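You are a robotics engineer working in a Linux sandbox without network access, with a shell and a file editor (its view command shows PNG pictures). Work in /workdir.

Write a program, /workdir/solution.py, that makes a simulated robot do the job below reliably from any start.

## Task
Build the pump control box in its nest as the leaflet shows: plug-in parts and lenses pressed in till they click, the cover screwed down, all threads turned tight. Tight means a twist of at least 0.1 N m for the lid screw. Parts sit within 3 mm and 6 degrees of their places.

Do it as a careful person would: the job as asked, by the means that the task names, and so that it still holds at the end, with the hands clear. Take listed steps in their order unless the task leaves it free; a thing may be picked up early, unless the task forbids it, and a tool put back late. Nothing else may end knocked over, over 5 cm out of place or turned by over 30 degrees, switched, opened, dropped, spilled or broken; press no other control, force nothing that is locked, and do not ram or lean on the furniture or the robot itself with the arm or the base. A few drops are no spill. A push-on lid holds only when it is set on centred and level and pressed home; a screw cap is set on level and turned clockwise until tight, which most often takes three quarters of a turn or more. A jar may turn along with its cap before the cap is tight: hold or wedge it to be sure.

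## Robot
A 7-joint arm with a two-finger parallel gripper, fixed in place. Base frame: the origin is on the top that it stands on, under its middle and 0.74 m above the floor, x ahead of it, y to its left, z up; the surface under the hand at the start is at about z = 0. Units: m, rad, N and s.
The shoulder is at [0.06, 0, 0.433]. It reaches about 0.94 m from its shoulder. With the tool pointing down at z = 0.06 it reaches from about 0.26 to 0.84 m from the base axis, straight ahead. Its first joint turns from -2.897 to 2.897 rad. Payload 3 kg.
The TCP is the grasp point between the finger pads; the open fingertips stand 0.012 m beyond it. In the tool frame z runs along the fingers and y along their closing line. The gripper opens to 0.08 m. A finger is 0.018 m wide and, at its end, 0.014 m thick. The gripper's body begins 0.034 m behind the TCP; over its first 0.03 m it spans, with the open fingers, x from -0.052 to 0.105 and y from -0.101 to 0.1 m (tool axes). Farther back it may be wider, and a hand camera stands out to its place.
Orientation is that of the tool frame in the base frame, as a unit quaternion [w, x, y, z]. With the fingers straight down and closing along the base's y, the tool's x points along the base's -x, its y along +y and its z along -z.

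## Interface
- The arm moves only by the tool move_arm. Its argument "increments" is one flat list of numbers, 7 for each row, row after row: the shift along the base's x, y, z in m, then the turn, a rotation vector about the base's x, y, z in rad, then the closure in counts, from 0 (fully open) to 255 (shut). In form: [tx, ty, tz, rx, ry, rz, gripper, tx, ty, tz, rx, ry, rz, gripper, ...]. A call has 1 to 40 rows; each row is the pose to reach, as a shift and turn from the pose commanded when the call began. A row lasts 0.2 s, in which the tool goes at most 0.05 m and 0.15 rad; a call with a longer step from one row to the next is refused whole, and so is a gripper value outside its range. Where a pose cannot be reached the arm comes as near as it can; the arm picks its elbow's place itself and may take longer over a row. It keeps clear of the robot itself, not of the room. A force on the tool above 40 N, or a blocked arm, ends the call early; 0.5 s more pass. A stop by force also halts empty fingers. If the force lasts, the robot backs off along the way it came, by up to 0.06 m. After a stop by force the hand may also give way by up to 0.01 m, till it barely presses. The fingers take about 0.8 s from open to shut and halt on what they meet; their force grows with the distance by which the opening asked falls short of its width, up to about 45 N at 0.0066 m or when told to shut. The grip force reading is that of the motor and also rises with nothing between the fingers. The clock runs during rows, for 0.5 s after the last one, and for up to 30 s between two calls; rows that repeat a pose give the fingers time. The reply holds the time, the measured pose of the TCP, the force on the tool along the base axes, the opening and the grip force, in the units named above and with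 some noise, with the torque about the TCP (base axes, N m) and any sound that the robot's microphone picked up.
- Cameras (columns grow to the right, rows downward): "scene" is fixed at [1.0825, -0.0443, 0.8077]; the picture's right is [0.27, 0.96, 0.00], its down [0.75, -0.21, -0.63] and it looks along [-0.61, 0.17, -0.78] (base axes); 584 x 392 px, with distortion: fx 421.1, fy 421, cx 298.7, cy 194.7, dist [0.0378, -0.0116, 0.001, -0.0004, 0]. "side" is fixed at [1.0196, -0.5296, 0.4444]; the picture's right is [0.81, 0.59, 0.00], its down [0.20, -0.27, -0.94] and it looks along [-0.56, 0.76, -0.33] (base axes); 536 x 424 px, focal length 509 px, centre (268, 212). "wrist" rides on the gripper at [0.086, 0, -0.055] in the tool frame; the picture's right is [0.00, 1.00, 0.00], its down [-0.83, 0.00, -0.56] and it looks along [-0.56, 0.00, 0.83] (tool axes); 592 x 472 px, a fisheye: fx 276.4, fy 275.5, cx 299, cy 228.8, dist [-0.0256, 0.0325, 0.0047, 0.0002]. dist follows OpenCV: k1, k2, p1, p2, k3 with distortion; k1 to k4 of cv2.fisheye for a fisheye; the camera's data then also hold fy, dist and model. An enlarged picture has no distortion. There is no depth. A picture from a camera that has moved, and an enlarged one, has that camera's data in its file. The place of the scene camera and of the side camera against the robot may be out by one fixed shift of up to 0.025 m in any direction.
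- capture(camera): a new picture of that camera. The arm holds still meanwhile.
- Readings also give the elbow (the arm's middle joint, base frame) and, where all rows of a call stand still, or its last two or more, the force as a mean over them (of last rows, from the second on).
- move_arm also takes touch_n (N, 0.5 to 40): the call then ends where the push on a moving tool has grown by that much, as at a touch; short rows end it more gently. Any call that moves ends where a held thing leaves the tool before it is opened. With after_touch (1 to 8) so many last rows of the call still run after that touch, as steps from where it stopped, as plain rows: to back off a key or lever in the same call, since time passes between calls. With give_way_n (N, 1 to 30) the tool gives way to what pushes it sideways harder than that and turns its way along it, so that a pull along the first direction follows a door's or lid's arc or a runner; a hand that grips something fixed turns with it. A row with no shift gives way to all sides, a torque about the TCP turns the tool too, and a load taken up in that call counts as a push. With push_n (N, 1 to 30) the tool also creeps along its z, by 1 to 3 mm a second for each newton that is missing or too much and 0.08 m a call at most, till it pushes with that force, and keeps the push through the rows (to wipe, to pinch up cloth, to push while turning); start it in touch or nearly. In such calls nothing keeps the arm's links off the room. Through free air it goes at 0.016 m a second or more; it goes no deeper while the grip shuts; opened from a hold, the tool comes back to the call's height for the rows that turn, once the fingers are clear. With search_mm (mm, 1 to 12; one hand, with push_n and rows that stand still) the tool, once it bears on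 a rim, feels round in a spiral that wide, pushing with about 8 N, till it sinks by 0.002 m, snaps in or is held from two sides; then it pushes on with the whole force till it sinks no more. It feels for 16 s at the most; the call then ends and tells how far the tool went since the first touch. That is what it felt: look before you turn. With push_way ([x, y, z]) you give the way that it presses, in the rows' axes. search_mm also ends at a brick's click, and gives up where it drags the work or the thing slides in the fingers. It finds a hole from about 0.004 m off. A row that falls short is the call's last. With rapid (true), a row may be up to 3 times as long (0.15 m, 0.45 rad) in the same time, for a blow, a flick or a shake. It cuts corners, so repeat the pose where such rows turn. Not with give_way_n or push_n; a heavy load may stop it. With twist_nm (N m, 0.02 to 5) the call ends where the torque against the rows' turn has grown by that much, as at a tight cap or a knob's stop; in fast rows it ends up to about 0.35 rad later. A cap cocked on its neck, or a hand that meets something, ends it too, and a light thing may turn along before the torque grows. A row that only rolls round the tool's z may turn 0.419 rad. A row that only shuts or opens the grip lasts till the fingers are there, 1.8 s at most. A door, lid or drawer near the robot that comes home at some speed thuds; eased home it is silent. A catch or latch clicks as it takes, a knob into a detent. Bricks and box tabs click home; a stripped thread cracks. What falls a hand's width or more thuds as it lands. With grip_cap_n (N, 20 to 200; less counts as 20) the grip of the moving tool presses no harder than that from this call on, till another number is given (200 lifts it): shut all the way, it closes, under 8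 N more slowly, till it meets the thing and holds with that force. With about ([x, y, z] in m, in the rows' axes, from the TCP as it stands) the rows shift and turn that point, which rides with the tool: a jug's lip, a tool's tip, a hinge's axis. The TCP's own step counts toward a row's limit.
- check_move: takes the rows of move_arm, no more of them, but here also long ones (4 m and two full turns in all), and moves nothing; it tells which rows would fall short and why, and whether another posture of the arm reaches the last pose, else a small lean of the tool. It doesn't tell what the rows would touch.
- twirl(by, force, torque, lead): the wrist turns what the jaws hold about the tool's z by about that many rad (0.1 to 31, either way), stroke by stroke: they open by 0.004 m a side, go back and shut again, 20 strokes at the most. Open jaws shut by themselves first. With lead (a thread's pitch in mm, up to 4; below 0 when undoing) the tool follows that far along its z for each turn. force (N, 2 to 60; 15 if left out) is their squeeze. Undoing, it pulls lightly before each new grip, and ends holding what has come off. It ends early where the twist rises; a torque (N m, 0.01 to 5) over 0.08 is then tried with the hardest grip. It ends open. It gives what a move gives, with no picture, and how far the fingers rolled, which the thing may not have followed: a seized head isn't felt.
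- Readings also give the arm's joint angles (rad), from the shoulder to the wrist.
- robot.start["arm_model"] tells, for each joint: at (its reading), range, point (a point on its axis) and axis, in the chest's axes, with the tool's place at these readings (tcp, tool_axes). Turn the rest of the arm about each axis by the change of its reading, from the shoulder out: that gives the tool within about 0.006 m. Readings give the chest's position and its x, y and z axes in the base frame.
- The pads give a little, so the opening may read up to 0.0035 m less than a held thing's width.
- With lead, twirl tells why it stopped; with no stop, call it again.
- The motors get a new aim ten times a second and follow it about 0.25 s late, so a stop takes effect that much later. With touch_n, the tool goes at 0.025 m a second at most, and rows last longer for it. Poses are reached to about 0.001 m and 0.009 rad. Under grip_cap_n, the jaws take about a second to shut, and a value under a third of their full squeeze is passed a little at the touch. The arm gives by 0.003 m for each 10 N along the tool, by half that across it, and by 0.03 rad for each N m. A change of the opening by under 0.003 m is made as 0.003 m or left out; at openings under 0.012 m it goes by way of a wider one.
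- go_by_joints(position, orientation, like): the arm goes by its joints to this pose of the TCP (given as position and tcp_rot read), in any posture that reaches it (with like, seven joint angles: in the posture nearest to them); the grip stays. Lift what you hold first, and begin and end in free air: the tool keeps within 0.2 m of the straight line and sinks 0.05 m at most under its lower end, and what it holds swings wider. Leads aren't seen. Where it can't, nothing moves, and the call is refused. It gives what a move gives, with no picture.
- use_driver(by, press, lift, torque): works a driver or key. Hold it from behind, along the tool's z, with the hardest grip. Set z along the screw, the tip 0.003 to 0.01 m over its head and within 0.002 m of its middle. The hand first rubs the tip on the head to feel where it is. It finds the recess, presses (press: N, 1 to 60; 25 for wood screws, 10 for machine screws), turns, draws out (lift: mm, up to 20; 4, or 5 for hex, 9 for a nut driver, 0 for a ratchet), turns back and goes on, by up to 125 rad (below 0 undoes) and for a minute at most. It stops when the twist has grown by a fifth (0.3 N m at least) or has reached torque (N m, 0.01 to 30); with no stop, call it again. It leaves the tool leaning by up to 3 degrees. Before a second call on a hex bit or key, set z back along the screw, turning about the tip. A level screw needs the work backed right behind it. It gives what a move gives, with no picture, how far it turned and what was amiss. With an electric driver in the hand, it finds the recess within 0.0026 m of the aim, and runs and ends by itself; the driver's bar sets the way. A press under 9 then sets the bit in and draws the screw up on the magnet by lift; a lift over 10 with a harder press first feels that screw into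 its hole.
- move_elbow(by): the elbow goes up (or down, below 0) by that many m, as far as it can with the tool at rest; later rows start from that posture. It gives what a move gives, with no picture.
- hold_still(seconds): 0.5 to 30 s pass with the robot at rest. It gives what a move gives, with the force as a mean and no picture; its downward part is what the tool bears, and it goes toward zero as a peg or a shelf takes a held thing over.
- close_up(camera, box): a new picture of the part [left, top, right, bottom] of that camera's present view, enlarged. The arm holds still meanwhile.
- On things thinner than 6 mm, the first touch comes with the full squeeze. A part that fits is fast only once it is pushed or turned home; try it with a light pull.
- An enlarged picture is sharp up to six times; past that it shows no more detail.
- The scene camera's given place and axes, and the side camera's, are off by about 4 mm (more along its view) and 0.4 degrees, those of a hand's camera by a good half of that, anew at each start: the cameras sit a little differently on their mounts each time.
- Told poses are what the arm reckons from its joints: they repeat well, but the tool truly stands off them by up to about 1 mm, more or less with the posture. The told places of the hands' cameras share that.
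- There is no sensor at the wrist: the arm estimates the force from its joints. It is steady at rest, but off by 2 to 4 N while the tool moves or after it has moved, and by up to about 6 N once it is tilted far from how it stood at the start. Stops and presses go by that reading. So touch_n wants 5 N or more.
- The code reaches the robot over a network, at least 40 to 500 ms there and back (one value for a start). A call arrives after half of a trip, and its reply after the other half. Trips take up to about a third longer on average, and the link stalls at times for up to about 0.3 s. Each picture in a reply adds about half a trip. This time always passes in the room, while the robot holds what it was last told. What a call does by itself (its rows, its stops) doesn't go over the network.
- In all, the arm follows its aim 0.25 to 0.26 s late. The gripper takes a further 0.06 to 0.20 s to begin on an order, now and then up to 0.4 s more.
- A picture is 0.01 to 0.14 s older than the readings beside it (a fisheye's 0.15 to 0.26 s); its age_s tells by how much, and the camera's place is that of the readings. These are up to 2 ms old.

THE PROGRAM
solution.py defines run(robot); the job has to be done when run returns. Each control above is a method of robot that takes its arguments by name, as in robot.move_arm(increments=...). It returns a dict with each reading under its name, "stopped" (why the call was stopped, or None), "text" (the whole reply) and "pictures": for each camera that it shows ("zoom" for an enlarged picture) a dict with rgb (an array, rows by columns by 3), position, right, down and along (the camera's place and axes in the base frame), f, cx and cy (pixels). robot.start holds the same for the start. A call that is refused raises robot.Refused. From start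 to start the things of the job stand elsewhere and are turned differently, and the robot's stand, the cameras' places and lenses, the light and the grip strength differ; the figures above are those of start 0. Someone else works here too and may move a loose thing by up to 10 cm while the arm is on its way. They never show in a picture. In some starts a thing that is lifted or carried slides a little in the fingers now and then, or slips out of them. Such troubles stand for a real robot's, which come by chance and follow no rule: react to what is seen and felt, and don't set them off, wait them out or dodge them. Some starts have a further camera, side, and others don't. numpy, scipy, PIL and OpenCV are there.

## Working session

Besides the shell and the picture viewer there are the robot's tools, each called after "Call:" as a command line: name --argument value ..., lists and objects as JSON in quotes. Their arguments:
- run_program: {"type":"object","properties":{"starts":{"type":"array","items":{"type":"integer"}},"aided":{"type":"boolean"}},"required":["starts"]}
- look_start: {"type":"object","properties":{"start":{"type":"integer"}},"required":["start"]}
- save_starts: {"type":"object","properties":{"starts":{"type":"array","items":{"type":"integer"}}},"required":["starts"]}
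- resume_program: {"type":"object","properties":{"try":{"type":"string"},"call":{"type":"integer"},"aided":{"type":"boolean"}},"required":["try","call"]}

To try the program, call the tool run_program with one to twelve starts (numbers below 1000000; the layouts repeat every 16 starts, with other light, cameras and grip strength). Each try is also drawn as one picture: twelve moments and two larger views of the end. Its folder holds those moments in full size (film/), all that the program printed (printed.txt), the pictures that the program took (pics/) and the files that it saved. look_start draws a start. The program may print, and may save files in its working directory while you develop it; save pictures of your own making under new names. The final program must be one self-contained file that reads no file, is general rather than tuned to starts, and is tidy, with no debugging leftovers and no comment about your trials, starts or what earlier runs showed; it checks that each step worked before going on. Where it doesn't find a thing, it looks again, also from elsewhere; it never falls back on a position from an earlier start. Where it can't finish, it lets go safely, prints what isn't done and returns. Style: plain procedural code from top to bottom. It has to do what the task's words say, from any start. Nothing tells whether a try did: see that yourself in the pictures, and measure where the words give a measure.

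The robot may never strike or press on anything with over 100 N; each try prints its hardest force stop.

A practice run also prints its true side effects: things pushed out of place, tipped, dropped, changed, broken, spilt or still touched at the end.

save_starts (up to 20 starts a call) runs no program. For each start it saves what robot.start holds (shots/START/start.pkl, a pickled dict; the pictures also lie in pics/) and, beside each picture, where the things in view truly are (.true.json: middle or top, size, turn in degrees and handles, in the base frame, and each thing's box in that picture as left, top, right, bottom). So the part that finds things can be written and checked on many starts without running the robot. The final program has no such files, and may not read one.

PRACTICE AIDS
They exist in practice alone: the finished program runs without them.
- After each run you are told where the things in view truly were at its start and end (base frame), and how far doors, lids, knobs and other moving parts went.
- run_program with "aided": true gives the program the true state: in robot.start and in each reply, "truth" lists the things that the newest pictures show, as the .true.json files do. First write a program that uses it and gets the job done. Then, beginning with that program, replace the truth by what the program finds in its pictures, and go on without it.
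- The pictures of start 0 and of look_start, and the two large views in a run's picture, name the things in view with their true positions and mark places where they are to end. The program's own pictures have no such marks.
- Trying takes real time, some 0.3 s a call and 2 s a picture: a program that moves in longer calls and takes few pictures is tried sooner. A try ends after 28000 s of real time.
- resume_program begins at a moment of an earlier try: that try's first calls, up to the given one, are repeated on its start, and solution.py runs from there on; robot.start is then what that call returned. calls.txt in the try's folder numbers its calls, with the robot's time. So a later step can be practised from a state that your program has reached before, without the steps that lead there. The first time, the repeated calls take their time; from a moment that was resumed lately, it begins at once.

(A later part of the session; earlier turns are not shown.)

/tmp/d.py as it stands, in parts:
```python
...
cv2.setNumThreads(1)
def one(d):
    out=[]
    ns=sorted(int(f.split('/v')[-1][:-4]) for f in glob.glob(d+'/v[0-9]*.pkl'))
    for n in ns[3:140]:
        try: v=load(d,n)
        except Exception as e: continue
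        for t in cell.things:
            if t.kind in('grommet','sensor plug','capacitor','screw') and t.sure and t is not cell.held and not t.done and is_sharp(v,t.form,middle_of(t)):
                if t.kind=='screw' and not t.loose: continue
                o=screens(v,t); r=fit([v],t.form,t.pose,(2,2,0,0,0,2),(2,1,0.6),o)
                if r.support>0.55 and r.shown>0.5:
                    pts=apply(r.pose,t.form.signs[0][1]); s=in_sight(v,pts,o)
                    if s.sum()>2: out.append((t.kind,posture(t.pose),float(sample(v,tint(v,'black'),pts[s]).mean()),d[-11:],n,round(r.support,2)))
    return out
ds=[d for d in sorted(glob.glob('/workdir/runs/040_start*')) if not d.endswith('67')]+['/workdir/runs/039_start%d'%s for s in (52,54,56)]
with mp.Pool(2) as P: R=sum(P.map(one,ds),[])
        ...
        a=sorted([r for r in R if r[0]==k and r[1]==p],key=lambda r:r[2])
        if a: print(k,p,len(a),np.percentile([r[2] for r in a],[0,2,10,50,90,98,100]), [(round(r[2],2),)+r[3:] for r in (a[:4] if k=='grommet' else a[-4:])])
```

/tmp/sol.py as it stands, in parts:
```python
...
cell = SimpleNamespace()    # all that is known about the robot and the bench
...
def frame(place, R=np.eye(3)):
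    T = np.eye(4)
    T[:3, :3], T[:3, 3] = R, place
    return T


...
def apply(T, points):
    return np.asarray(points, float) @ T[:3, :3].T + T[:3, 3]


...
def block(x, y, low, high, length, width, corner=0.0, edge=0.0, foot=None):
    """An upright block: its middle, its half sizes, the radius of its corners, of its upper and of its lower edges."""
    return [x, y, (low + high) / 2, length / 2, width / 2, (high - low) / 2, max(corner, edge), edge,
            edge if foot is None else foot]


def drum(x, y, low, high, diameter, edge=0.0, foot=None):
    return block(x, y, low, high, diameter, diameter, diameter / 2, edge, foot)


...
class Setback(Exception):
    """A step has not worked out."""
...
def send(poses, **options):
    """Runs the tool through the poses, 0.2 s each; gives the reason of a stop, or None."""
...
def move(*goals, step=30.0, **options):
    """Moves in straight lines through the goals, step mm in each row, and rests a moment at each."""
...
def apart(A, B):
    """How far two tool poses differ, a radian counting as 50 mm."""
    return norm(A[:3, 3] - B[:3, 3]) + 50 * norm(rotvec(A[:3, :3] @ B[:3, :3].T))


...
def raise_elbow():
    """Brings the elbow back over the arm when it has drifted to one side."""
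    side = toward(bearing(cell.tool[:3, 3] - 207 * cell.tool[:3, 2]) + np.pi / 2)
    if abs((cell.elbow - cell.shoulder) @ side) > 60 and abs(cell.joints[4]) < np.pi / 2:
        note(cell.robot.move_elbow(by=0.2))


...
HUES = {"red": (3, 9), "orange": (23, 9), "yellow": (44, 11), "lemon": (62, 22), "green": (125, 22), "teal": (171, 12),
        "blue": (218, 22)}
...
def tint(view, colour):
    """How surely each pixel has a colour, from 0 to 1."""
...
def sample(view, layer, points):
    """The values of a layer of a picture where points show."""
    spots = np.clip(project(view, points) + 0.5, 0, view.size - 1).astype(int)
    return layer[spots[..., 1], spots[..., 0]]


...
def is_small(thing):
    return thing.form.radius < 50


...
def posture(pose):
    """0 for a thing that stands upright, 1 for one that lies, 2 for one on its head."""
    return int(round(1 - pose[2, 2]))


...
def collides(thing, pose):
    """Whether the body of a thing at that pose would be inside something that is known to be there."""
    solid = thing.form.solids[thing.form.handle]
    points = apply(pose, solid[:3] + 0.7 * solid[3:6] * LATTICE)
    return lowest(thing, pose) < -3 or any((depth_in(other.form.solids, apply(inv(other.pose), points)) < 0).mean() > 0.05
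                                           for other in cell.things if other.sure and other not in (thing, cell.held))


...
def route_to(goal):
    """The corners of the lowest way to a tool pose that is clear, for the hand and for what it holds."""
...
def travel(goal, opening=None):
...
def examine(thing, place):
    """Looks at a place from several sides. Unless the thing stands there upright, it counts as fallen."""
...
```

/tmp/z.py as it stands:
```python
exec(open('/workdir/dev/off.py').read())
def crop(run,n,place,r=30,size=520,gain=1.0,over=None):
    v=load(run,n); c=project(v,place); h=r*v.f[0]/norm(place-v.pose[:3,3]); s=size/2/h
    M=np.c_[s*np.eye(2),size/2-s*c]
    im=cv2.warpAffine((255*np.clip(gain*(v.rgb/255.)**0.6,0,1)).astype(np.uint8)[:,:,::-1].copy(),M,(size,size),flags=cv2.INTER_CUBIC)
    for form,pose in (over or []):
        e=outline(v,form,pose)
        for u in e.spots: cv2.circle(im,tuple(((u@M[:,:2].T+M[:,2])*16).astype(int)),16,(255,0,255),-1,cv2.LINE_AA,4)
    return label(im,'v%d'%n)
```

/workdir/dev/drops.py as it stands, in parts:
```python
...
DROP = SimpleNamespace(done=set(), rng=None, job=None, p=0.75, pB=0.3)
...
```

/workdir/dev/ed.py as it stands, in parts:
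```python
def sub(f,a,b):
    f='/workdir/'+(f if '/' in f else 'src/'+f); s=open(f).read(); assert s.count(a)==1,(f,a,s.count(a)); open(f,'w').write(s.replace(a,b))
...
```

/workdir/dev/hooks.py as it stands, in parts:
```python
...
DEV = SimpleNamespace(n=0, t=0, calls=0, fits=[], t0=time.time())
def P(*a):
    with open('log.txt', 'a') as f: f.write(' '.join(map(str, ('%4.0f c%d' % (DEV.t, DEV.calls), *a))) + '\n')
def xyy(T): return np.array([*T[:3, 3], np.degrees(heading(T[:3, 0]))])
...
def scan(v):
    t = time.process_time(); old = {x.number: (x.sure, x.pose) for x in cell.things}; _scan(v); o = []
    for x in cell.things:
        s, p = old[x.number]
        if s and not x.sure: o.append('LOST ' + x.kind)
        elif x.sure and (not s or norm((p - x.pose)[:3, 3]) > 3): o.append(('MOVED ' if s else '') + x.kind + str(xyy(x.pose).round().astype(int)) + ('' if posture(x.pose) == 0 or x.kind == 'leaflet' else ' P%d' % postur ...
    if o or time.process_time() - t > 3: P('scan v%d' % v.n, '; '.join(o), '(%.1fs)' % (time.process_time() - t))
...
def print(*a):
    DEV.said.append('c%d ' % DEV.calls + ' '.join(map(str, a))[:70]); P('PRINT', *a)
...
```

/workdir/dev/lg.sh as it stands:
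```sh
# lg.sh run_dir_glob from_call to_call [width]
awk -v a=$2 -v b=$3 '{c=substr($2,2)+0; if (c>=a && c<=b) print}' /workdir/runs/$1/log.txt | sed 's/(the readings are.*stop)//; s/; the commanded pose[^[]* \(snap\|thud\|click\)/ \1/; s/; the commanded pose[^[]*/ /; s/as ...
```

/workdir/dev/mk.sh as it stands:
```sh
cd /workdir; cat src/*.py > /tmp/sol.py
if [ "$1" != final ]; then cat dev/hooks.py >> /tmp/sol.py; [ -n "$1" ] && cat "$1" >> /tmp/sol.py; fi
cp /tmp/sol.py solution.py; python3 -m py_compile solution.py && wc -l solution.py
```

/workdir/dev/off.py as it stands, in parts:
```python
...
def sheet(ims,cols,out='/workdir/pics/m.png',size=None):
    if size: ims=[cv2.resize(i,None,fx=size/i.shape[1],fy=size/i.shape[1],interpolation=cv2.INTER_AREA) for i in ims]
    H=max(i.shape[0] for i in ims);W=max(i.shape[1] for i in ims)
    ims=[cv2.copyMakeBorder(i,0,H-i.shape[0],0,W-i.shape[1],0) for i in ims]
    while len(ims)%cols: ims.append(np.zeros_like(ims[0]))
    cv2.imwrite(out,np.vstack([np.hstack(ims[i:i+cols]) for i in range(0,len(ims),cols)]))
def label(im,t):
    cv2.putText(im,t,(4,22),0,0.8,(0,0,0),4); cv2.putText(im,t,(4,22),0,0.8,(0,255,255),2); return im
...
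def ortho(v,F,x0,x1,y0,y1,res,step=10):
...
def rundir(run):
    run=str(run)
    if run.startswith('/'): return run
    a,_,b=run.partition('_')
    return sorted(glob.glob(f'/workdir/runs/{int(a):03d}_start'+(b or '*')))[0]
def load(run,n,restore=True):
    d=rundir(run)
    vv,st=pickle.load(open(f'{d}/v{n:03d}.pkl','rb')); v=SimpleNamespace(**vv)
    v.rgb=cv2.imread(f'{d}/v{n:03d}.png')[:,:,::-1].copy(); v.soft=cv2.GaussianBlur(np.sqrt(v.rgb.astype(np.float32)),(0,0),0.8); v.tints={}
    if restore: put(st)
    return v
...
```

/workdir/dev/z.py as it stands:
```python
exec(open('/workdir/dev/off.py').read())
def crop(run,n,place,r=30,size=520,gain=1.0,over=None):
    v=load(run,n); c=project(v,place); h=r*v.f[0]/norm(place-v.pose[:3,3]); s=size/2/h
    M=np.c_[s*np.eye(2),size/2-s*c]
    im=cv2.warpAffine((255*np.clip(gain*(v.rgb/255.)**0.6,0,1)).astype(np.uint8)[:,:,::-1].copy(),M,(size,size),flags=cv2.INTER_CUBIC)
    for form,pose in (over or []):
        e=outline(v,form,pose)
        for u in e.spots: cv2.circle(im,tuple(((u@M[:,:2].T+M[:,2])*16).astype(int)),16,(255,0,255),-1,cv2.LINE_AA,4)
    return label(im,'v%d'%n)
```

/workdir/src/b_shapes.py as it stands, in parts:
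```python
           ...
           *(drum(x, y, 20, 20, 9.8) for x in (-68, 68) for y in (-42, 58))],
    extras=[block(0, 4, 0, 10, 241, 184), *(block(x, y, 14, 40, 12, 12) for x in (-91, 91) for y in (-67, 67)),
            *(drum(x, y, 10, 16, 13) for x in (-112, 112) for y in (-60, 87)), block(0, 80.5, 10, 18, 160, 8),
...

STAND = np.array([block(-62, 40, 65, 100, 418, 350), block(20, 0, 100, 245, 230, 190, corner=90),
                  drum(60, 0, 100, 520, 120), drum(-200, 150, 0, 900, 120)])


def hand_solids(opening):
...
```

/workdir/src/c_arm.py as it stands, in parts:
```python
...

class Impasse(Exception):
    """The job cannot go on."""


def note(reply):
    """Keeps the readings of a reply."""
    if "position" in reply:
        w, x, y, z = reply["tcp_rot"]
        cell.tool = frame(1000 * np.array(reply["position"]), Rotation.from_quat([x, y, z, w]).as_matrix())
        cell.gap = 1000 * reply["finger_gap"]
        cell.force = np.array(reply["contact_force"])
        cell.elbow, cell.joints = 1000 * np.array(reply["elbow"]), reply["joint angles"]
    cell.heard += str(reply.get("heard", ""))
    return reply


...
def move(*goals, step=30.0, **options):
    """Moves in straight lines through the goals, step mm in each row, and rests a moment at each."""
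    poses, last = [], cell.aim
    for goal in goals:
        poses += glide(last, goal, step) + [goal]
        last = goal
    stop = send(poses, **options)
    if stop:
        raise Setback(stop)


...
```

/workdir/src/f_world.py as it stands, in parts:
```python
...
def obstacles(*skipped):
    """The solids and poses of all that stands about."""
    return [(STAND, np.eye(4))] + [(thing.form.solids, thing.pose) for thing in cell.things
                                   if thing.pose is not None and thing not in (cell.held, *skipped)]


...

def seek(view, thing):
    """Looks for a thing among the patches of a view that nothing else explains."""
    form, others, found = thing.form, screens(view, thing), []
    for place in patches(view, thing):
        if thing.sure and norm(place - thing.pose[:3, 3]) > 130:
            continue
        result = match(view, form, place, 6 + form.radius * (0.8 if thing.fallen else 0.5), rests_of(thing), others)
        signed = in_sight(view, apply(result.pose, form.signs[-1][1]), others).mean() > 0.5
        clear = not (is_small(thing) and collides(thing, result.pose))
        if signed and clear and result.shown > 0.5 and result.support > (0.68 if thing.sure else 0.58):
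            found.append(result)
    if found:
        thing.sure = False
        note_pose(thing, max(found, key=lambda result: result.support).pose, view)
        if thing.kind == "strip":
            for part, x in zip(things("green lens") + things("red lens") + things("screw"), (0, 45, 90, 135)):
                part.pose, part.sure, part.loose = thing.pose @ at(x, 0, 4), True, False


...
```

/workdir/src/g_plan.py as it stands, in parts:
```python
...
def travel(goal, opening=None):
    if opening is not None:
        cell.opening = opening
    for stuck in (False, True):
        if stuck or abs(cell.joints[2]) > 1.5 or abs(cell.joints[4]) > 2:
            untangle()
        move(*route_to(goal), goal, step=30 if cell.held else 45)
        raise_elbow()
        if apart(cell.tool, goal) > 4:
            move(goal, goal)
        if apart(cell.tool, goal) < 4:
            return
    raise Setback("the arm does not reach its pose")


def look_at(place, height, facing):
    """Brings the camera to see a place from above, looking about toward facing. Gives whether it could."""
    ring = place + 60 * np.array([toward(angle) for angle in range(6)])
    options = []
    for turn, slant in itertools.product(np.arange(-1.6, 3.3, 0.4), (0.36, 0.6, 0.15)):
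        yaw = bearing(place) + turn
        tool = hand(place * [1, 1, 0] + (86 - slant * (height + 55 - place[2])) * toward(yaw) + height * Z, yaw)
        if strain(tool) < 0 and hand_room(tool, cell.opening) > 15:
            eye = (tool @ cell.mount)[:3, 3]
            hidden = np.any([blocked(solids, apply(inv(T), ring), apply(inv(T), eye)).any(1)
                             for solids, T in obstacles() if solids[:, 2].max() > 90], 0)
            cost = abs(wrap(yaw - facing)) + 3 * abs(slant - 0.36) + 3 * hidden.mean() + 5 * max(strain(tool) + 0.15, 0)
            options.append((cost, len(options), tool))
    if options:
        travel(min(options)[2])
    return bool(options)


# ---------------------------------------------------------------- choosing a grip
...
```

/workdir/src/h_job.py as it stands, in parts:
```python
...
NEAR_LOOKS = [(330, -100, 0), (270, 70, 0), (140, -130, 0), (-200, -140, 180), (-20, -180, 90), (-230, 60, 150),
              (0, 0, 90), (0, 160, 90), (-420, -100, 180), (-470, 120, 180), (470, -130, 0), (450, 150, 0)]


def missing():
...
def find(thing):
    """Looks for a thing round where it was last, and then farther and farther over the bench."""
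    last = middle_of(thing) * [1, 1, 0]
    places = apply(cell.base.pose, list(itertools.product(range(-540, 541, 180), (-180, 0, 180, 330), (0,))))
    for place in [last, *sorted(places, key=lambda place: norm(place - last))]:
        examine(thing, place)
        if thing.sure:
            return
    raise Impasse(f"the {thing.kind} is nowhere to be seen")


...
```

View /workdir/pics/m.png

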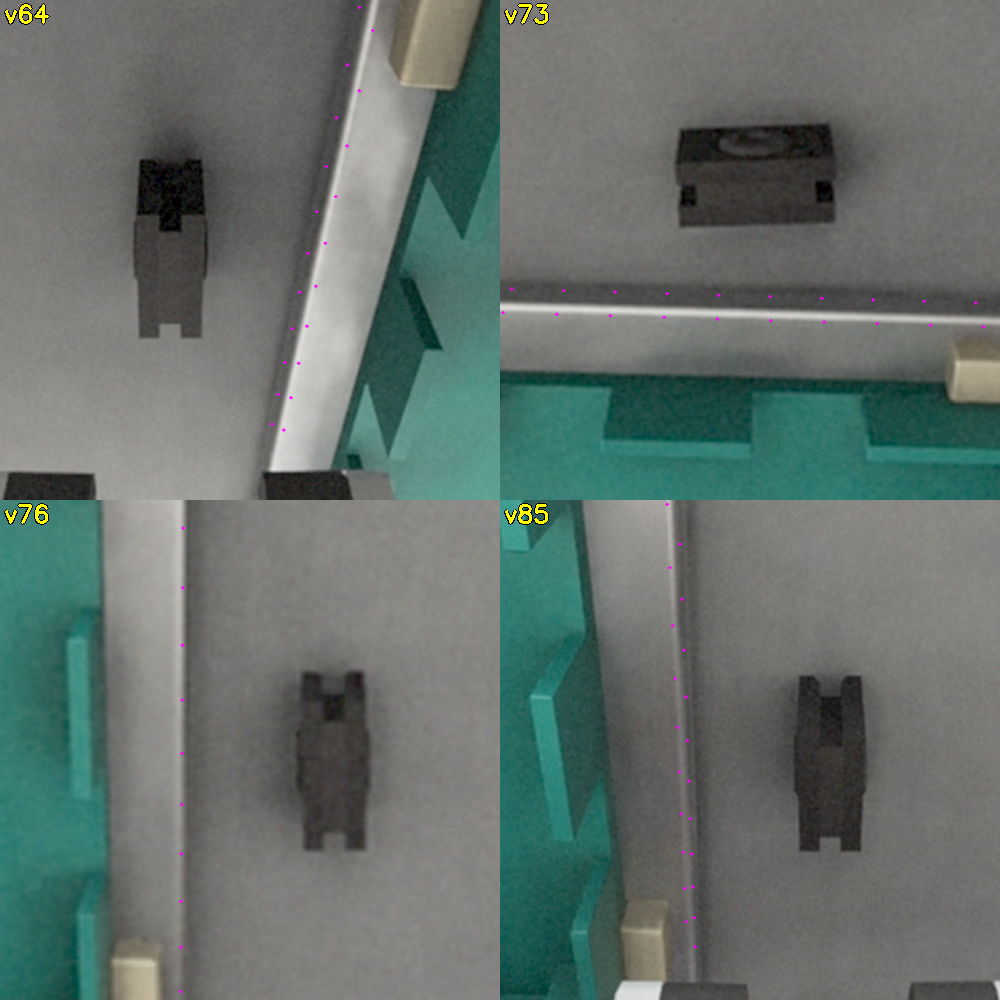

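```bash
cd /workdir && sh dev/lg.sh 040_start61 520 576 230; grep -E "^c(53[0-9]|54[0-9]|55[0-9]|56[0-9]) " runs/040_start61/trace.txt | grep -v "q \[\]" | cut -c1-420; echo; grep -h "out of reach" runs/040_start*/trace.txt | grep -v raise_elbow | sed 's/.*out of reach//' | sed 's/[0-9]\+/N/g' | sort | uniq -c | sort -rn | head; grep -c untangle runs/040*/log.txt
```

```text
c520 grip motor plug at [595.9 91.1 0. -13.9] yaw -14 pitch 0 side 0 w 12 d 10 open 24 P0>0 
c524 take gap 11.4 
c527 check_grip v526 kept 0.80 slid 0.88 [-0.2 0.1 0. ] [-0. 0. -0.]
c527 fit line_up board v526 0.88/0.55 [-0.6 -0.1 0. 0. 0. -0. ]
c530 press 6 [449.1 233.6 55.4] F [-4. -0.5 5.9] 
c532 >> None snap [449.6 233.5 49.3] gap 11.4 [-1.6 -2.2 9.6]
c533 bear 32 3 [449.6 233.5 49.3] F [-0.5 -3.5 13.3]
c534 feel_in True proud 0.3 
c536 ==== mains plug real 1565
c536 grip mains plug at [537.3 74.6 0. 179.8] yaw -0 pitch 0 side 0 w 12 d 10 open 24 P0>0 
c539 grip mains plug at [537.3 74.6 0. 179.8] yaw -0 pitch 0 side 0 w 12 d 10 open 24 P0>0 
c543 take gap 11.4 
c546 check_grip v545 kept 0.76 slid 0.86 [-0.5 -0. -0. ] [ 0. -0. 0.]
c546 fit line_up board v545 0.82/0.46 [ 0.4 -0.1 0. 0. 0. 0.1]
c553 press 6 [403.1 233.5 55.6] F [-0.8 -1.8 4.4] 
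c555 >> None snap [402.9 233.4 49.3] gap 11.4 [-2.2 -0.8 11.4]
c557 bear 32 4 [402.9 233.5 49.3] F [-2.3 -1.2 14.9]
c559 feel_in True proud 0.1 
c561 ==== cover real 1611
c561 grip none 
c564 >> row 4: the arm was blocked (arm near the robot's body) [-39.8 303.9 70.5] gap 0.0 [-1.3 -1. 0.2]
c564 press 8 [-39.8 303.9 70.5] F [-1.3 -1. 0.2] 
c565 >> row 7: the arm was blocked (hand on something outside) [-38.7 318.5 70.6] gap 0.0 [-3.4 -0.8 1.5]
c566 drag_free [-39.5 348.4 0. 25.9] (2.9s)
c572 untangle [2.05, -0.05, -0.17, 2.38, -0.01, 0.81, 0.84] 
c575 scan v574 cover[-38 317 0 23] (0.6s)
c530 1229.0 feel_in/press [449.1 233.6  55.4] roll -0.54 lean [-0.  -0.1] gap 11.4 F [-4.  -0.5  5.9] q [0.54, 0.63, -0.0, 2.43, -0.01, 0.08, 0.56] 
c531 1230.8 bear/bear [449.3 233.6  54.8] roll -0.54 lean [-0.  -0.3] gap 11.4 F [-4.1 -0.8 11.3] q [0.54, 0.64, -0.0, 2.43, -0.01, 0.07, 0.56] 
c532 1232.7 bear/bear [449.6 233.5  49.3] roll -0.54 lean [ 0.1 -0.3] gap 11.4 F [-1.6 -2.2  9.6] q [0.54, 0.65, -0.0, 2.42, -0.01, 0.06, 0.55] 
c533 1233.9 bear/bear [449.6 233.5  49.3] roll -0.54 lean [ 0.1 -0.3] gap 11.4 F [-0.5 -3.5 13.3] q [0.54, 0.65, 0.0, 2.42, -0.01, 0.06, 0.55] 
c534 1235.2 bear/bear [449.4 233.3  49.3] roll -0.54 lean [ 0.1 -0.2] gap 11.4 F [ 0.6 -0.4  3.7] q [0.54, 0.65, 0.0, 2.42, -0.01, 0.06, 0.55] 
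c535 1236.8 let_go/set_fingers [448.  233.6  48. ] roll -0.55 lean [ 0.1 -0.2] gap 19.4 F [-0.3 -1.   1.3] q [0.54, 0.66, 0.0, 2.42, -0.01, 0.06, 0.56] 
c536 1239.0 let_go/move [448.  233.  102.7] roll -0.54 lean [ 0.1 -0.2] gap 19.4 F [-1.7 -1.4 -0.6] q [0.54, 0.48, 0.0, 2.5, -0.01, 0.16, 0.55] 
c537 1241.5 travel/move [537.6  74.3  82.7] roll -0.15 lean [-0.3  0.1] gap 24.3 F [-2.6  0.2  1.1] q [0.14, 0.58, 0.01, 2.37, -0.06, 0.19, 0.2] 
c538 1242.6 enlarge/steady [537.6  74.4  82.7] roll -0.15 lean [-0.3  0.1] gap 24.3 F [-2.6  0.1  1.2] q [0.14, 0.58, 0.01, 2.37, -0.06, 0.19, 0.2] 
c540 1244.2 take/move [537.6  74.4  82.7] roll -0.15 lean [-0.3  0.1] gap 24.3 F [-2.6  0.   1.2] q [0.14, 0.58, 0.01, 2.37, -0.06, 0.19, 0.2] 
c541 1248.8 take/move [537.1  74.9  27. ] roll -0.15 lean [-0.3  0.1] gap 24.3 F [-2.   0.2  1.2] q [0.15, 0.75, 0.0, 2.29, -0.06, 0.1, 0.2] 
c542 1249.9 take/set_fingers [537.2  74.8  27.1] roll -0.16 lean [-0.3  0.1] gap 11.4 F [-2.   0.2  1.3] q [0.15, 0.75, 0.0, 2.29, -0.06, 0.1, 0.2] 
c543 1252.0 take/move [537.2  75.1  82.5] roll -0.16 lean [ 0. -0.] gap 11.4 F [-1.1 -1.   1. ] q [0.13, 0.58, 0.02, 2.37, -0.05, 0.19, 0.2] 
c544 1254.8 travel/move [403.2 233.4 104.2] roll -0.60 lean [0.  0.3] gap 11.4 F [-2.2 -1.   0.2] q [0.6, 0.43, 0.0, 2.61, 0.02, 0.1, 0.58] 
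c545 1255.9 enlarge/steady [403.2 233.3 104.2] roll -0.60 lean [0.  0.3] gap 11.4 F [-2.2 -0.9  0.2] q [0.6, 0.43, 0.0, 2.61, 0.02, 0.1, 0.58] 
c547 1258.3 settle/move [403.6 233.3  60.6] roll -0.60 lean [0.  0.3] gap 11.4 F [-1.4 -0.1  1.3] q [0.6, 0.58, 0.0, 2.55, 0.03, 0.01, 0.57] 
c548 1259.4 settle/move [402.3 233.5  62.6] roll -0.60 lean [-0.1 -0.2] gap 11.4 F [-0.6 -1.3 -0.4] q [0.61, 0.58, -0.01, 2.56, 0.03, 0.0, 0.58] 
c549 1260.4 settle/move [403.5 233.4  61.4] roll -0.60 lean [-0.1 -0.2] gap 11.4 F [-1.1 -1.2  0. ] q [0.61, 0.58, -0.01, 2.56, 0.03, 0.0, 0.58] 
c550 1261.5 settle/move [403.3 233.3  63.2] roll -0.60 lean [-0.1 -0.2] gap 11.4 F [-1.8 -0.4 -1. ] q [0.61, 0.58, -0.01, 2.56, 0.03, 0.0, 0.58] 
c551 1262.5 settle/move [402.9 233.6  61.2] roll -0.60 lean [-0.1 -0.2] gap 11.4 F [-0.4 -1.6  0. ] q [0.61, 0.58, -0.01, 2.56, 0.03, 0.0, 0.58] 
c552 1265.0 feel_in/press [403.1 233.4  56.1] roll -0.60 lean [-0.1 -0.2] gap 11.4 F [-2.4 -1.4  5.4] q [0.61, 0.6, -0.01, 2.55, 0.03, -0.01, 0.58] 
c553 1267.4 feel_in/press [403.1 233.5  55.6] roll -0.60 lean [-0.1 -0.3] gap 11.4 F [-0.8 -1.8  4.4] q [0.62, 0.6, -0.01, 2.55, 0.03, -0.01, 0.58] 
c554 1269.3 bear/bear [403.3 233.6  54.3] roll -0.60 lean [-0.1 -0.3] gap 11.4 F [-2.9 -4.7 12.9] q [0.62, 0.61, -0.01, 2.54, 0.03, -0.01, 0.58] 
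c555 1271.1 bear/bear [402.9 233.4  49.3] roll -0.60 lean [ 0.  -0.3] gap 11.4 F [-2.2 -0.8 11.4] q [0.61, 0.62, -0.0, 2.54, 0.03, -0.03, 0.58] 
c556 1272.4 bear/bear [402.9 233.4  49.3] roll -0.60 lean [ 0.  -0.3] gap 11.4 F [-1.8 -0.8 12.3] q [0.61, 0.62, -0.0, 2.54, 0.03, -0.03, 0.58] 
c557 1273.4 bear/bear [402.9 233.5  49.3] roll -0.60 lean [ 0.  -0.3] gap 11.4 F [-2.3 -1.2 14.9] q [0.61, 0.62, -0.0, 2.54, 0.03, -0.02, 0.58] 
c558 1274.7 bear/bear [402.7 233.3  49.3] roll -0.60 lean [ 0.  -0.3] gap 11.4 F [-0.4  0.3  4.1] q [0.61, 0.62, -0.0, 2.54, 0.03, -0.02, 0.58] 
c559 1275.7 bear/bear [402.8 233.4  49.3] roll -0.60 lean [-0.1 -0.2] gap 11.4 F [-2.1 -0.3  2.2] q [0.61, 0.62, -0.0, 2.54, 0.03, -0.02, 0.58] 
c560 1276.8 let_go/set_fingers [402.7 233.3  49.2] roll -0.60 lean [-0.1 -0.2] gap 23.2 F [-2.9 -0.5  1.7] q [0.61, 0.62, -0.0, 2.54, 0.03, -0.02, 0.58] 
c561 1278.8 let_go/move [402.2 232.9 103.9] roll -0.60 lean [-0.1 -0.2] gap 23.2 F [-1.7  0.2 -0.4] q [0.62, 0.43, -0.02, 2.62, 0.03, 0.09, 0.58] 
c562 1286.8 travel/move [-40.1 303.  109.8] roll -0.84 lean [-0.   0.3] gap 0.0 F [-0.7 -1.1  1.6] q [2.18, 0.36, -0.03, 2.78, 1.18, 0.02, -0.07] 
c563 1290.2 drag_free/move [-39.6 303.5  76.4] roll -0.84 lean [-0.   0.3] gap 0.0 F [-2.1  0.3 -0.2] q [1.86, 0.54, 0.28, 2.62, 1.58, -0.14, -0.53] 
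c564 1291.5 drag_free/press [-39.8 303.9  70.5] roll -0.84 lean [-0.   0.3] gap 0.0 F [-1.3 -1.   0.2] q [1.93, 0.56, 0.21, 2.58, 1.71, -0.11, -0.65] 
c565 1293.5 take/drag_free [-38.7 318.5  70.6] roll -0.82 lean [-0.   0.3] gap 0.0 F [-3.4 -0.8  1.5] q [1.96, 0.55, 0.16, 2.62, 1.41, -0.08, -0.37] 
c566 1294.9 drag_free/rise_to [-38.2 318.5 110.1] roll -0.82 lean [-0.   0.3] gap 0.0 F [-2.  -0.7  0.5] q [2.23, 0.37, -0.12, 2.75, 1.09, 0.05, -0.02] 
c567 1296.0 travel/move [-42.6 322.2 151.2] roll -0.83 lean [-0.   0.3] gap 0.0 F [-1.1 -0.8 -1.3] q [2.53, 0.2, -0.48, 2.85, 0.68, 0.15, 0.34] out of reach, approached as far as the arm can: row 2 (row 2: the arm would meet the robot's body; short by 0.045 m and 0.0 rad)
c568 1297.1 travel/move [-42.3 322.3 152.1] roll -0.83 lean [-0.1  0.2] gap 0.0 F [-2.1 -1.4 -1.1] q [2.53, 0.19, -0.48, 2.85, 0.68, 0.15, 0.34] out of reach, approached as far as the arm can: row 1 (row 1: the arm would meet the robot's body; short by 0.03 m and 0.0 rad)
c569 1297.9 travel/untangle [-42.5 324.2 151.6] roll -0.83 lean [-0.   0.3] gap 0.0 F [-2.6 -0.5  0.8] q [2.53, 0.2, -0.48, 2.84, 0.68, 0.15, 0.34] 

      4 , approached as far as the arm can: row N (row N: the arm would meet the robot's body; short by N.N m and N.N rad)
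runs/040_start60/log.txt:0
runs/040_start61/log.txt:1
runs/040_start62/log.txt:0
runs/040_start63/log.txt:0
runs/040_start64/log.txt:0
runs/040_start65/log.txt:0
runs/040_start66/log.txt:0
runs/040_start67/log.txt:1
runs/040_start68/log.txt:0
runs/040_start69/log.txt:0
runs/040_start70/log.txt:0
runs/040_start71/log.txt:0
```

```bash
cd /workdir && cat > /tmp/c.py <<'E'
exec(open('/workdir/dev/z.py').read())
ims=[]
for run in ('40_60','40_62','40_63','40_69'):
    d=rundir(run); ns=sorted(int(f.split('/v')[-1][:-4]) for f in glob.glob(d+'/v[0-9]*.pkl'))
    n=[k for k in ns if k>15][0]
    v=load(run,n); im=ortho(v,cell.base.pose,-900,900,-100,650,2.4,step=50); ims.append(label(im,run+' v%d'%n))
sheet(ims,2)
E
python3 /tmp/c.py
```

```text
(no output)
```

View /workdir/pics/m.png

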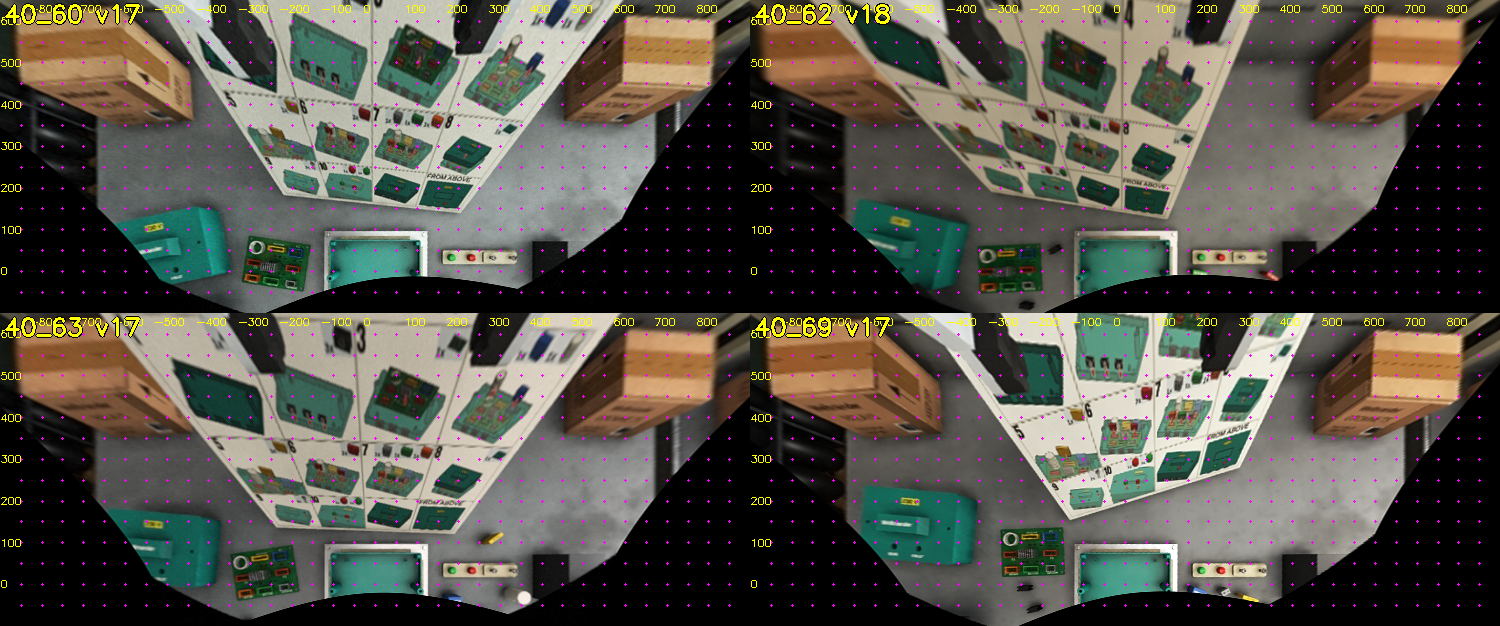

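```bash
cd /workdir && python3 - <<'E'
s=open('/tmp/d.py').read()
s=s.replace("float(sample(v,tint(v,'black'),pts[s]).mean())","float(np.percentile(sample(v,shade(v),pts[s]),80))")
s=s.replace("def one(d):","""def shade(view):
    usual = cv2.medianBlur(cv2.resize(view.rgb[..., 1], (64, 64), interpolation=cv2.INTER_AREA), 31)
    return view.soft[...,1]**2/(cv2.resize(usual, view.size) + 1.0)
def one(d):""").replace("a[:4] if k=='grommet' else a[-4:]","a[:4] if k!='grommet' else a[-4:]").replace("(52,54,56)","(52,53,54,55,56)")
open('/tmp/d2.py','w').write(s)
E
timeout 570 python3 /tmp/d2.py
```

```text
grommet 0 255 [0.13 0.17 0.19 0.27 0.36 0.43 0.59] [(0.45, '039_start55', 126, np.float64(0.79)), (0.51, '039_start55', 59, np.float64(0.76)), (0.55, '039_start53', 135, np.float64(0.57)), (0.59, '040_start60', 124, np.float64(0.86))]
grommet 1 86 [0.14 0.2  0.31 0.39 0.45 0.46 0.52] [(0.46, '039_start56', 152, np.float64(0.91)), (0.46, '039_start52', 345, np.float64(0.84)), (0.46, '039_start53', 87, np.float64(0.77)), (0.52, '039_start52', 435, np.float64(0.77))]
sensor plug 0 89 [0.36 0.4  0.55 1.28 1.59 1.67 1.67] [(0.36, '040_start71', 261, np.float64(0.78)), (0.4, '039_start55', 401, np.float64(0.73)), (0.4, '039_start55', 426, np.float64(0.73)), (0.43, '039_start52', 695, np.float64(0.8))]
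sensor plug 1 16 [1.38 1.38 1.39 1.44 1.55 1.55 1.55] [(1.38, '039_start56', 687, np.float64(0.69)), (1.38, '039_start56', 742, np.float64(0.79)), (1.39, '039_start56', 692, np.float64(0.74)), (1.4, '039_start56', 757, np.float64(0.76))]
capacitor 0 75 [0.69 0.73 1.02 1.8  2.2  2.42 2.49] [(0.69, '040_start64', 237, np.float64(0.76)), (0.71, '039_start53', 462, np.float64(0.56)), (0.76, '040_start69', 244, np.float64(0.71)), (0.77, '040_start62', 257, np.float64(0.76))]
capacitor 1 9 [1.86 1.88 1.96 2.26 2.65 3.37 3.56] [(1.86, '039_start52', 695, np.float64(0.68)), (1.98, '040_start63', 271, np.float64(0.71)), (2.12, '039_start52', 688, np.float64(0.68)), (2.17, '039_start52', 685, np.float64(0.68))]
screw 0 23 [0.82 0.83 0.87 0.97 1.24 1.34 1.35] [(0.82, '040_start62', 635, np.float64(0.62)), (0.85, '040_start69', 508, np.float64(0.77)), (0.86, '040_start68', 419, np.float64(0.7)), (0.88, '040_start70', 553, np.float64(0.81))]
```

```bash
cd /workdir && cat dev/ed.py dev/drops.py; cat > /tmp/e.py <<'E'
exec(open('/workdir/dev/ed.py').read())
sub('b_shapes','''extras=[block(0, 4, 0, 10, 241, 184),''','''extras=[block(0, 3.3, 0, 10, 242, 186.5),''')
sub('b_shapes','''                  drum(60, 0, 100, 520, 120), drum(-200, 150, 0, 900, 120)])
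''','''                  drum(60, 0, 100, 520, 120), drum(-200, 150, 0, 900, 120)])
BACKDROP = np.array([block(0, 490, 0, 900, 1400, 100), *(block(x, 400, 0, 120, 220, 110) for x in (-540, 540))])
''')
sub('b_shapes','''STAND = np.array(''','''# The robot's stand, in its base frame, and the wall and cartons at the back of the bench, in the nest's frame.
STAND = np.array(''')
sub('f_world','''    return [(STAND, np.eye(4))] + [(thing.form.solids, thing.pose) for thing in cell.things
                                   if thing.pose is not None and thing not in (cell.held, *skipped)]''',
'''    fixed = [(STAND, np.eye(4))] + [(BACKDROP, cell.base.pose)] * cell.base.sure
    return fixed + [(thing.form.solids, thing.pose) for thing in cell.things
                    if thing.pose is not None and thing not in (cell.held, *skipped)]''')
sub('f_world','''def seek(view, thing):''','''def shade_agrees(view, form, pose):
    """Black and grey things of a size are told apart by whether they are dark all over."""
    dark = np.percentile(sample(view, tint(view, "black"), apply(pose, form.signs[0][1])), 20) > 0.6
    return form.colour in HUES or dark == (form.colour == "black")


def seek(view, thing):''')
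sub('f_world','''        clear = not (is_small(thing) and collides(thing, result.pose))
        if signed and clear and''','''        apt = not is_small(thing) or (shade_agrees(view, form, result.pose) and not collides(thing, result.pose))
        if signed and apt and''')
sub('g_plan','''        move(*route_to(goal), goal, step=30 if cell.held else 45)
        raise_elbow()
        if apart(cell.tool, goal) > 4:
            move(goal, goal)
        if apart(cell.tool, goal) < 4:
            return
''','''        with contextlib.suppress(Jam):
            move(*route_to(goal), goal, step=30 if cell.held else 45)
            raise_elbow()
            if apart(cell.tool, goal) > 4:
                move(goal, goal)
        if apart(cell.tool, goal) < 4:
            return
''')
sub('c_arm','''class Impasse(Exception):''','''class Jam(Setback):
    """The arm does not get on from its posture."""


class Impasse(Exception):''')
sub('c_arm','''    stop = send(poses, **options)
    if stop:
        raise Setback(stop)
''','''    stop = send(poses, **options)
    if stop:
        raise Jam(stop) if "blocked" in stop else Setback(stop)
''')
sub('g_plan','''    if options:
        travel(min(options)[2])
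    return bool(options)''','''    if options:
        with contextlib.suppress(Setback):
            travel(min(options)[2])
            return True
    return False''')
sub('h_job','''(-180, 0, 180, 330), (0,))))
    for place in [last, *sorted(places, key=lambda place: norm(place - last))]:
        examine(thing, place)
        if thing.sure:
            return
''','''(-180, 0, 180), (0,))))
    for place in [last, *sorted(places, key=lambda place: norm(place - last))]:
        if cell.time < PATIENCE:
            examine(thing, place)
        if thing.sure:
            return
''')
sub('h_job','''(470, -130, 0), (450, 150, 0)]
''','''(470, -130, 0), (450, 150, 0)]
PATIENCE = 7200     # the time in s after which a lost thing is no longer looked for
''')
sub('c_arm','''        cell.elbow, cell.joints = 1000 * np.array(reply["elbow"]), reply["joint angles"]''','''        cell.elbow, cell.joints, cell.time = 1000 * np.array(reply["elbow"]), reply["joint angles"], reply["t"]''')
E
python3 /tmp/e.py; grep -n "stopped" runs/040_start61/calls.txt | head -3; python3 - <<'E'
import pickle,glob
f=sorted(glob.glob('/workdir/shots/*/start.pkl'))[0]; d=pickle.load(open(f,'rb')); print({k:type(v).__name__ for k,v in d.items()})
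E
```

```text
def sub(f,a,b):
    f='/workdir/'+(f if '/' in f else 'src/'+f); s=open(f).read(); assert s.count(a)==1,(f,a,s.count(a)); open(f,'w').write(s.replace(a,b))
def cut(f,a,b,new):
    f='/workdir/'+(f if '/' in f else 'src/'+f); s=open(f).read(); i=s.index(a); j=s.index(b,i+1) if b else len(s); open(f,'w').write(s[:i]+new+s[j:])

# ---- practice: let things fall on purpose, to exercise the recovery
import zlib
DROP = SimpleNamespace(done=set(), rng=None, job=None, p=0.75, pB=0.3)
_set_in = set_in
def set_in(thing, way):
    rng = DROP.rng
    if thing.number not in DROP.done:
        DROP.done.add(thing.number)
        if rng.random() < (DROP.p if is_small(thing) and DROP.job == 'A' else 1):
            goal = end_pose(way, cell.grip, HOVER); mode = rng.choice(['lift', 'travel', 'seat'], p=[0.25, 0.45, 0.3])
            if mode != 'lift':
                t = 1.0 if mode == 'seat' else rng.uniform(0.3, 0.97)
                path = glide(cell.aim, goal, 5); T = path[min(int(t * len(path)), len(path) - 1)]
                T = shifted(T, [*rng.normal(0, 2, 2), 0])
                while min(hand_room(T, cell.gap + 10), load_room(thing, T @ cell.grip)) < 15 and T[2, 3] < 250: T = shifted(T, 10 * Z)
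                try: travel(T)
                except Setback: pass
            way_on = unit((goal - cell.aim)[:3, 3] * [1, 1, 0]) * 22 if mode == 'travel' else Z * (10 if mode == 'lift' else 0)
            P('DROP', thing.kind, mode, apply(cell.tool @ cell.grip, thing.form.middle).round())
            cell.opening = min(cell.width + 12, 80)
            send([shifted(cell.aim, k * way_on) for k in (1, 2)])
            steady(); set_fingers(0)
            if mode != 'seat': raise Setback('dropped')
    return _set_in(thing, way)
_build_in2 = build_in
def build_in(kind, host, seats):
    if not seats: return
    try: _build_in2(kind, host, seats)
    except Impasse as e:
        P('PRINT GAVE UP', kind, e); DEV.said.append('GAVE UP ' + kind)
        if kind in ('board', 'cover'): raise
        with contextlib.suppress(Setback): recover()
        for t in things(kind):
            if t.number in DROP.done and not t.done: t.done = True
        seats.pop(0)
_survey2 = survey
def survey():
    _survey2()
    DROP.rng = np.random.default_rng(zlib.crc32(cell.lens.rgb.tobytes()))
    c = things('cover')[0].pose[:3, 3]
    DROP.job = 'B' if DROP.rng.random() < DROP.pB or (c[0] < 50 and c[1] < 290) else 'A'
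    P('JOB', DROP.job)
    for kind, host, seats in DROP.steps:
        if (kind in ('cover', 'screw', 'green lens', 'red lens')) != (DROP.job == 'B'): seats.clear()
_steps2 = leaflet_steps
def leaflet_steps():
    DROP.steps = _steps2(); return DROP.steps
def screw_down(thing, seat): pass
_find2 = find
def find(thing):
    global examine
    ex, n = examine, [0]
    def limited(t, p):
        n[0] += 1
        if n[0] > 5: raise Impasse('not found')
        ex(t, p)
    examine = limited
    try: _find2(thing)
    finally: examine = ex
{'stopped': 'NoneType', 'text': 'str', 't': 'float', 'position': 'list', 'tcp_rot': 'list', 'contact_force': 'list', 'ft_torque': 'list', 'finger_gap': 'float', 'grasp_force': 'float', 'joint angles': 'list', 'elbow': 'list', 'chest position': 'list', 'chest axes': 'list', 'pictures': 'dict', 'arm_model': 'dict'}Traceback (most recent call last):
  File "/tmp/e.py", line 2, in <module>
    sub('b_shapes','''extras=[block(0, 4, 0, 10, 241, 184),''','''extras=[block(0, 3.3, 0, 10, 242, 186.5),''')
    ~~~^^^^^^^^^^^^^^^^^^^^^^^^^^^^^^^^^^^^^^^^^^^^^^^^^^^^^^^^^^^^^^^^^^^^^^^^^^^^^^^^^^^^^^^^^^^^^^^^^^^^^^^^
  File "<string>", line 2, in sub
FileNotFoundError: [Errno 2] No such file or directory: '/workdir/src/b_shapes'
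```

```bash
cd /workdir && sed -i -E "s/^sub\('([a-z_]+)',/sub('\1.py',/" /tmp/e.py && python3 - <<'E'
s=open('/tmp/e.py').read()
s=s.replace("fixed = [(STAND, np.eye(4))] + [(BACKDROP, cell.base.pose)] * cell.base.sure","fixed = [(STAND, np.eye(4)), (BACKDROP, cell.base.pose)] if cell.base.sure else [(STAND, np.eye(4))]")
open('/tmp/e.py','w').write(s)
E
python3 /tmp/e.py && cat > /tmp/c.py <<'E'
exec(open('/workdir/dev/z.py').read())
# replay the survey's scans of logged runs with the present code
import multiprocessing as mp
cv2.setNumThreads(1)
def one(d):
    ns=sorted(int(f.split('/v')[-1][:-4]) for f in glob.glob(d+'/v[0-9]*.pkl'))
    s0=min(int(f.split('/s')[-1][:-4]) for f in glob.glob(d+'/s[0-9]*.pkl'))
    end=pickle.load(open(f'{d}/s{s0:03d}.pkl','rb'))
    used=[int(l.split('scan v')[1].split()[0]) for l in open(d+'/log.txt') if 'scan v' in l and int(l.split()[1][1:])<s0]
    load(d,used[0]); o=[]
    for n in used:
        v=load(d,n,False); v.pose=v.told@cell.eye; scan(v)
    for t in cell.things:
        if t.kind in('grommet','sensor plug','capacitor'):
            ref=[e['pose'][:2,3] for e in end['things'] if e['kind']==t.kind]
            if not t.sure or min(norm(t.pose[:2,3]-r) for r in ref)>3: o.append((t.kind,t.sure and xyy(t.pose).round()))
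    print(d[-11:],o,flush=True)
with mp.Pool(2) as P: P.map(one,sorted(glob.glob('/workdir/runs/040_start*'))+sorted(glob.glob('/workdir/runs/039_start*')),1)
E
timeout 575 python3 /tmp/c.py
```

```text
040_start61 []
040_start60 []
040_start63 []
040_start62 []
040_start64 []
040_start65 []
040_start67 [('grommet', array([221., 138.,   0., 168.])), ('sensor plug', array([750., 212.,   0.,   6.]))]
040_start66 []
040_start68 []
040_start69 []
040_start70 []
040_start71 []
039_start48 []
039_start49 []
039_start51 []
039_start50 []
039_start52 []
039_start53 []
039_start54 []
039_start55 []
039_start56 []
039_start57 []
039_start58 []
039_start59 [('grommet', array([237.,  63.,   0., 162.])), ('sensor plug', array([712., 141.,   0., 156.]))]
```

```bash
cd /workdir && python3 - <<'E'
s=open('dev/drops.py').read()
s=s.replace("p=0.75, pB=0.3","p=0.35, pB=1.0").replace("(DROP.p if is_small(thing) and DROP.job == 'A' else 1)","(DROP.p if DROP.job == 'A' else float(is_small(thing)))").replace("p=[0.25, 0.45, 0.3]","p=[0.35, 0.4, 0.25]")
s=s.replace("if n[0] > 5:","if n[0] > 7 or time.time() - DEV.t0 > 3000:")
open('dev/dropsB.py','w').write(s)
E
sh dev/mk.sh dev/dropsB.py
```

```text
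1936 solution.py
```

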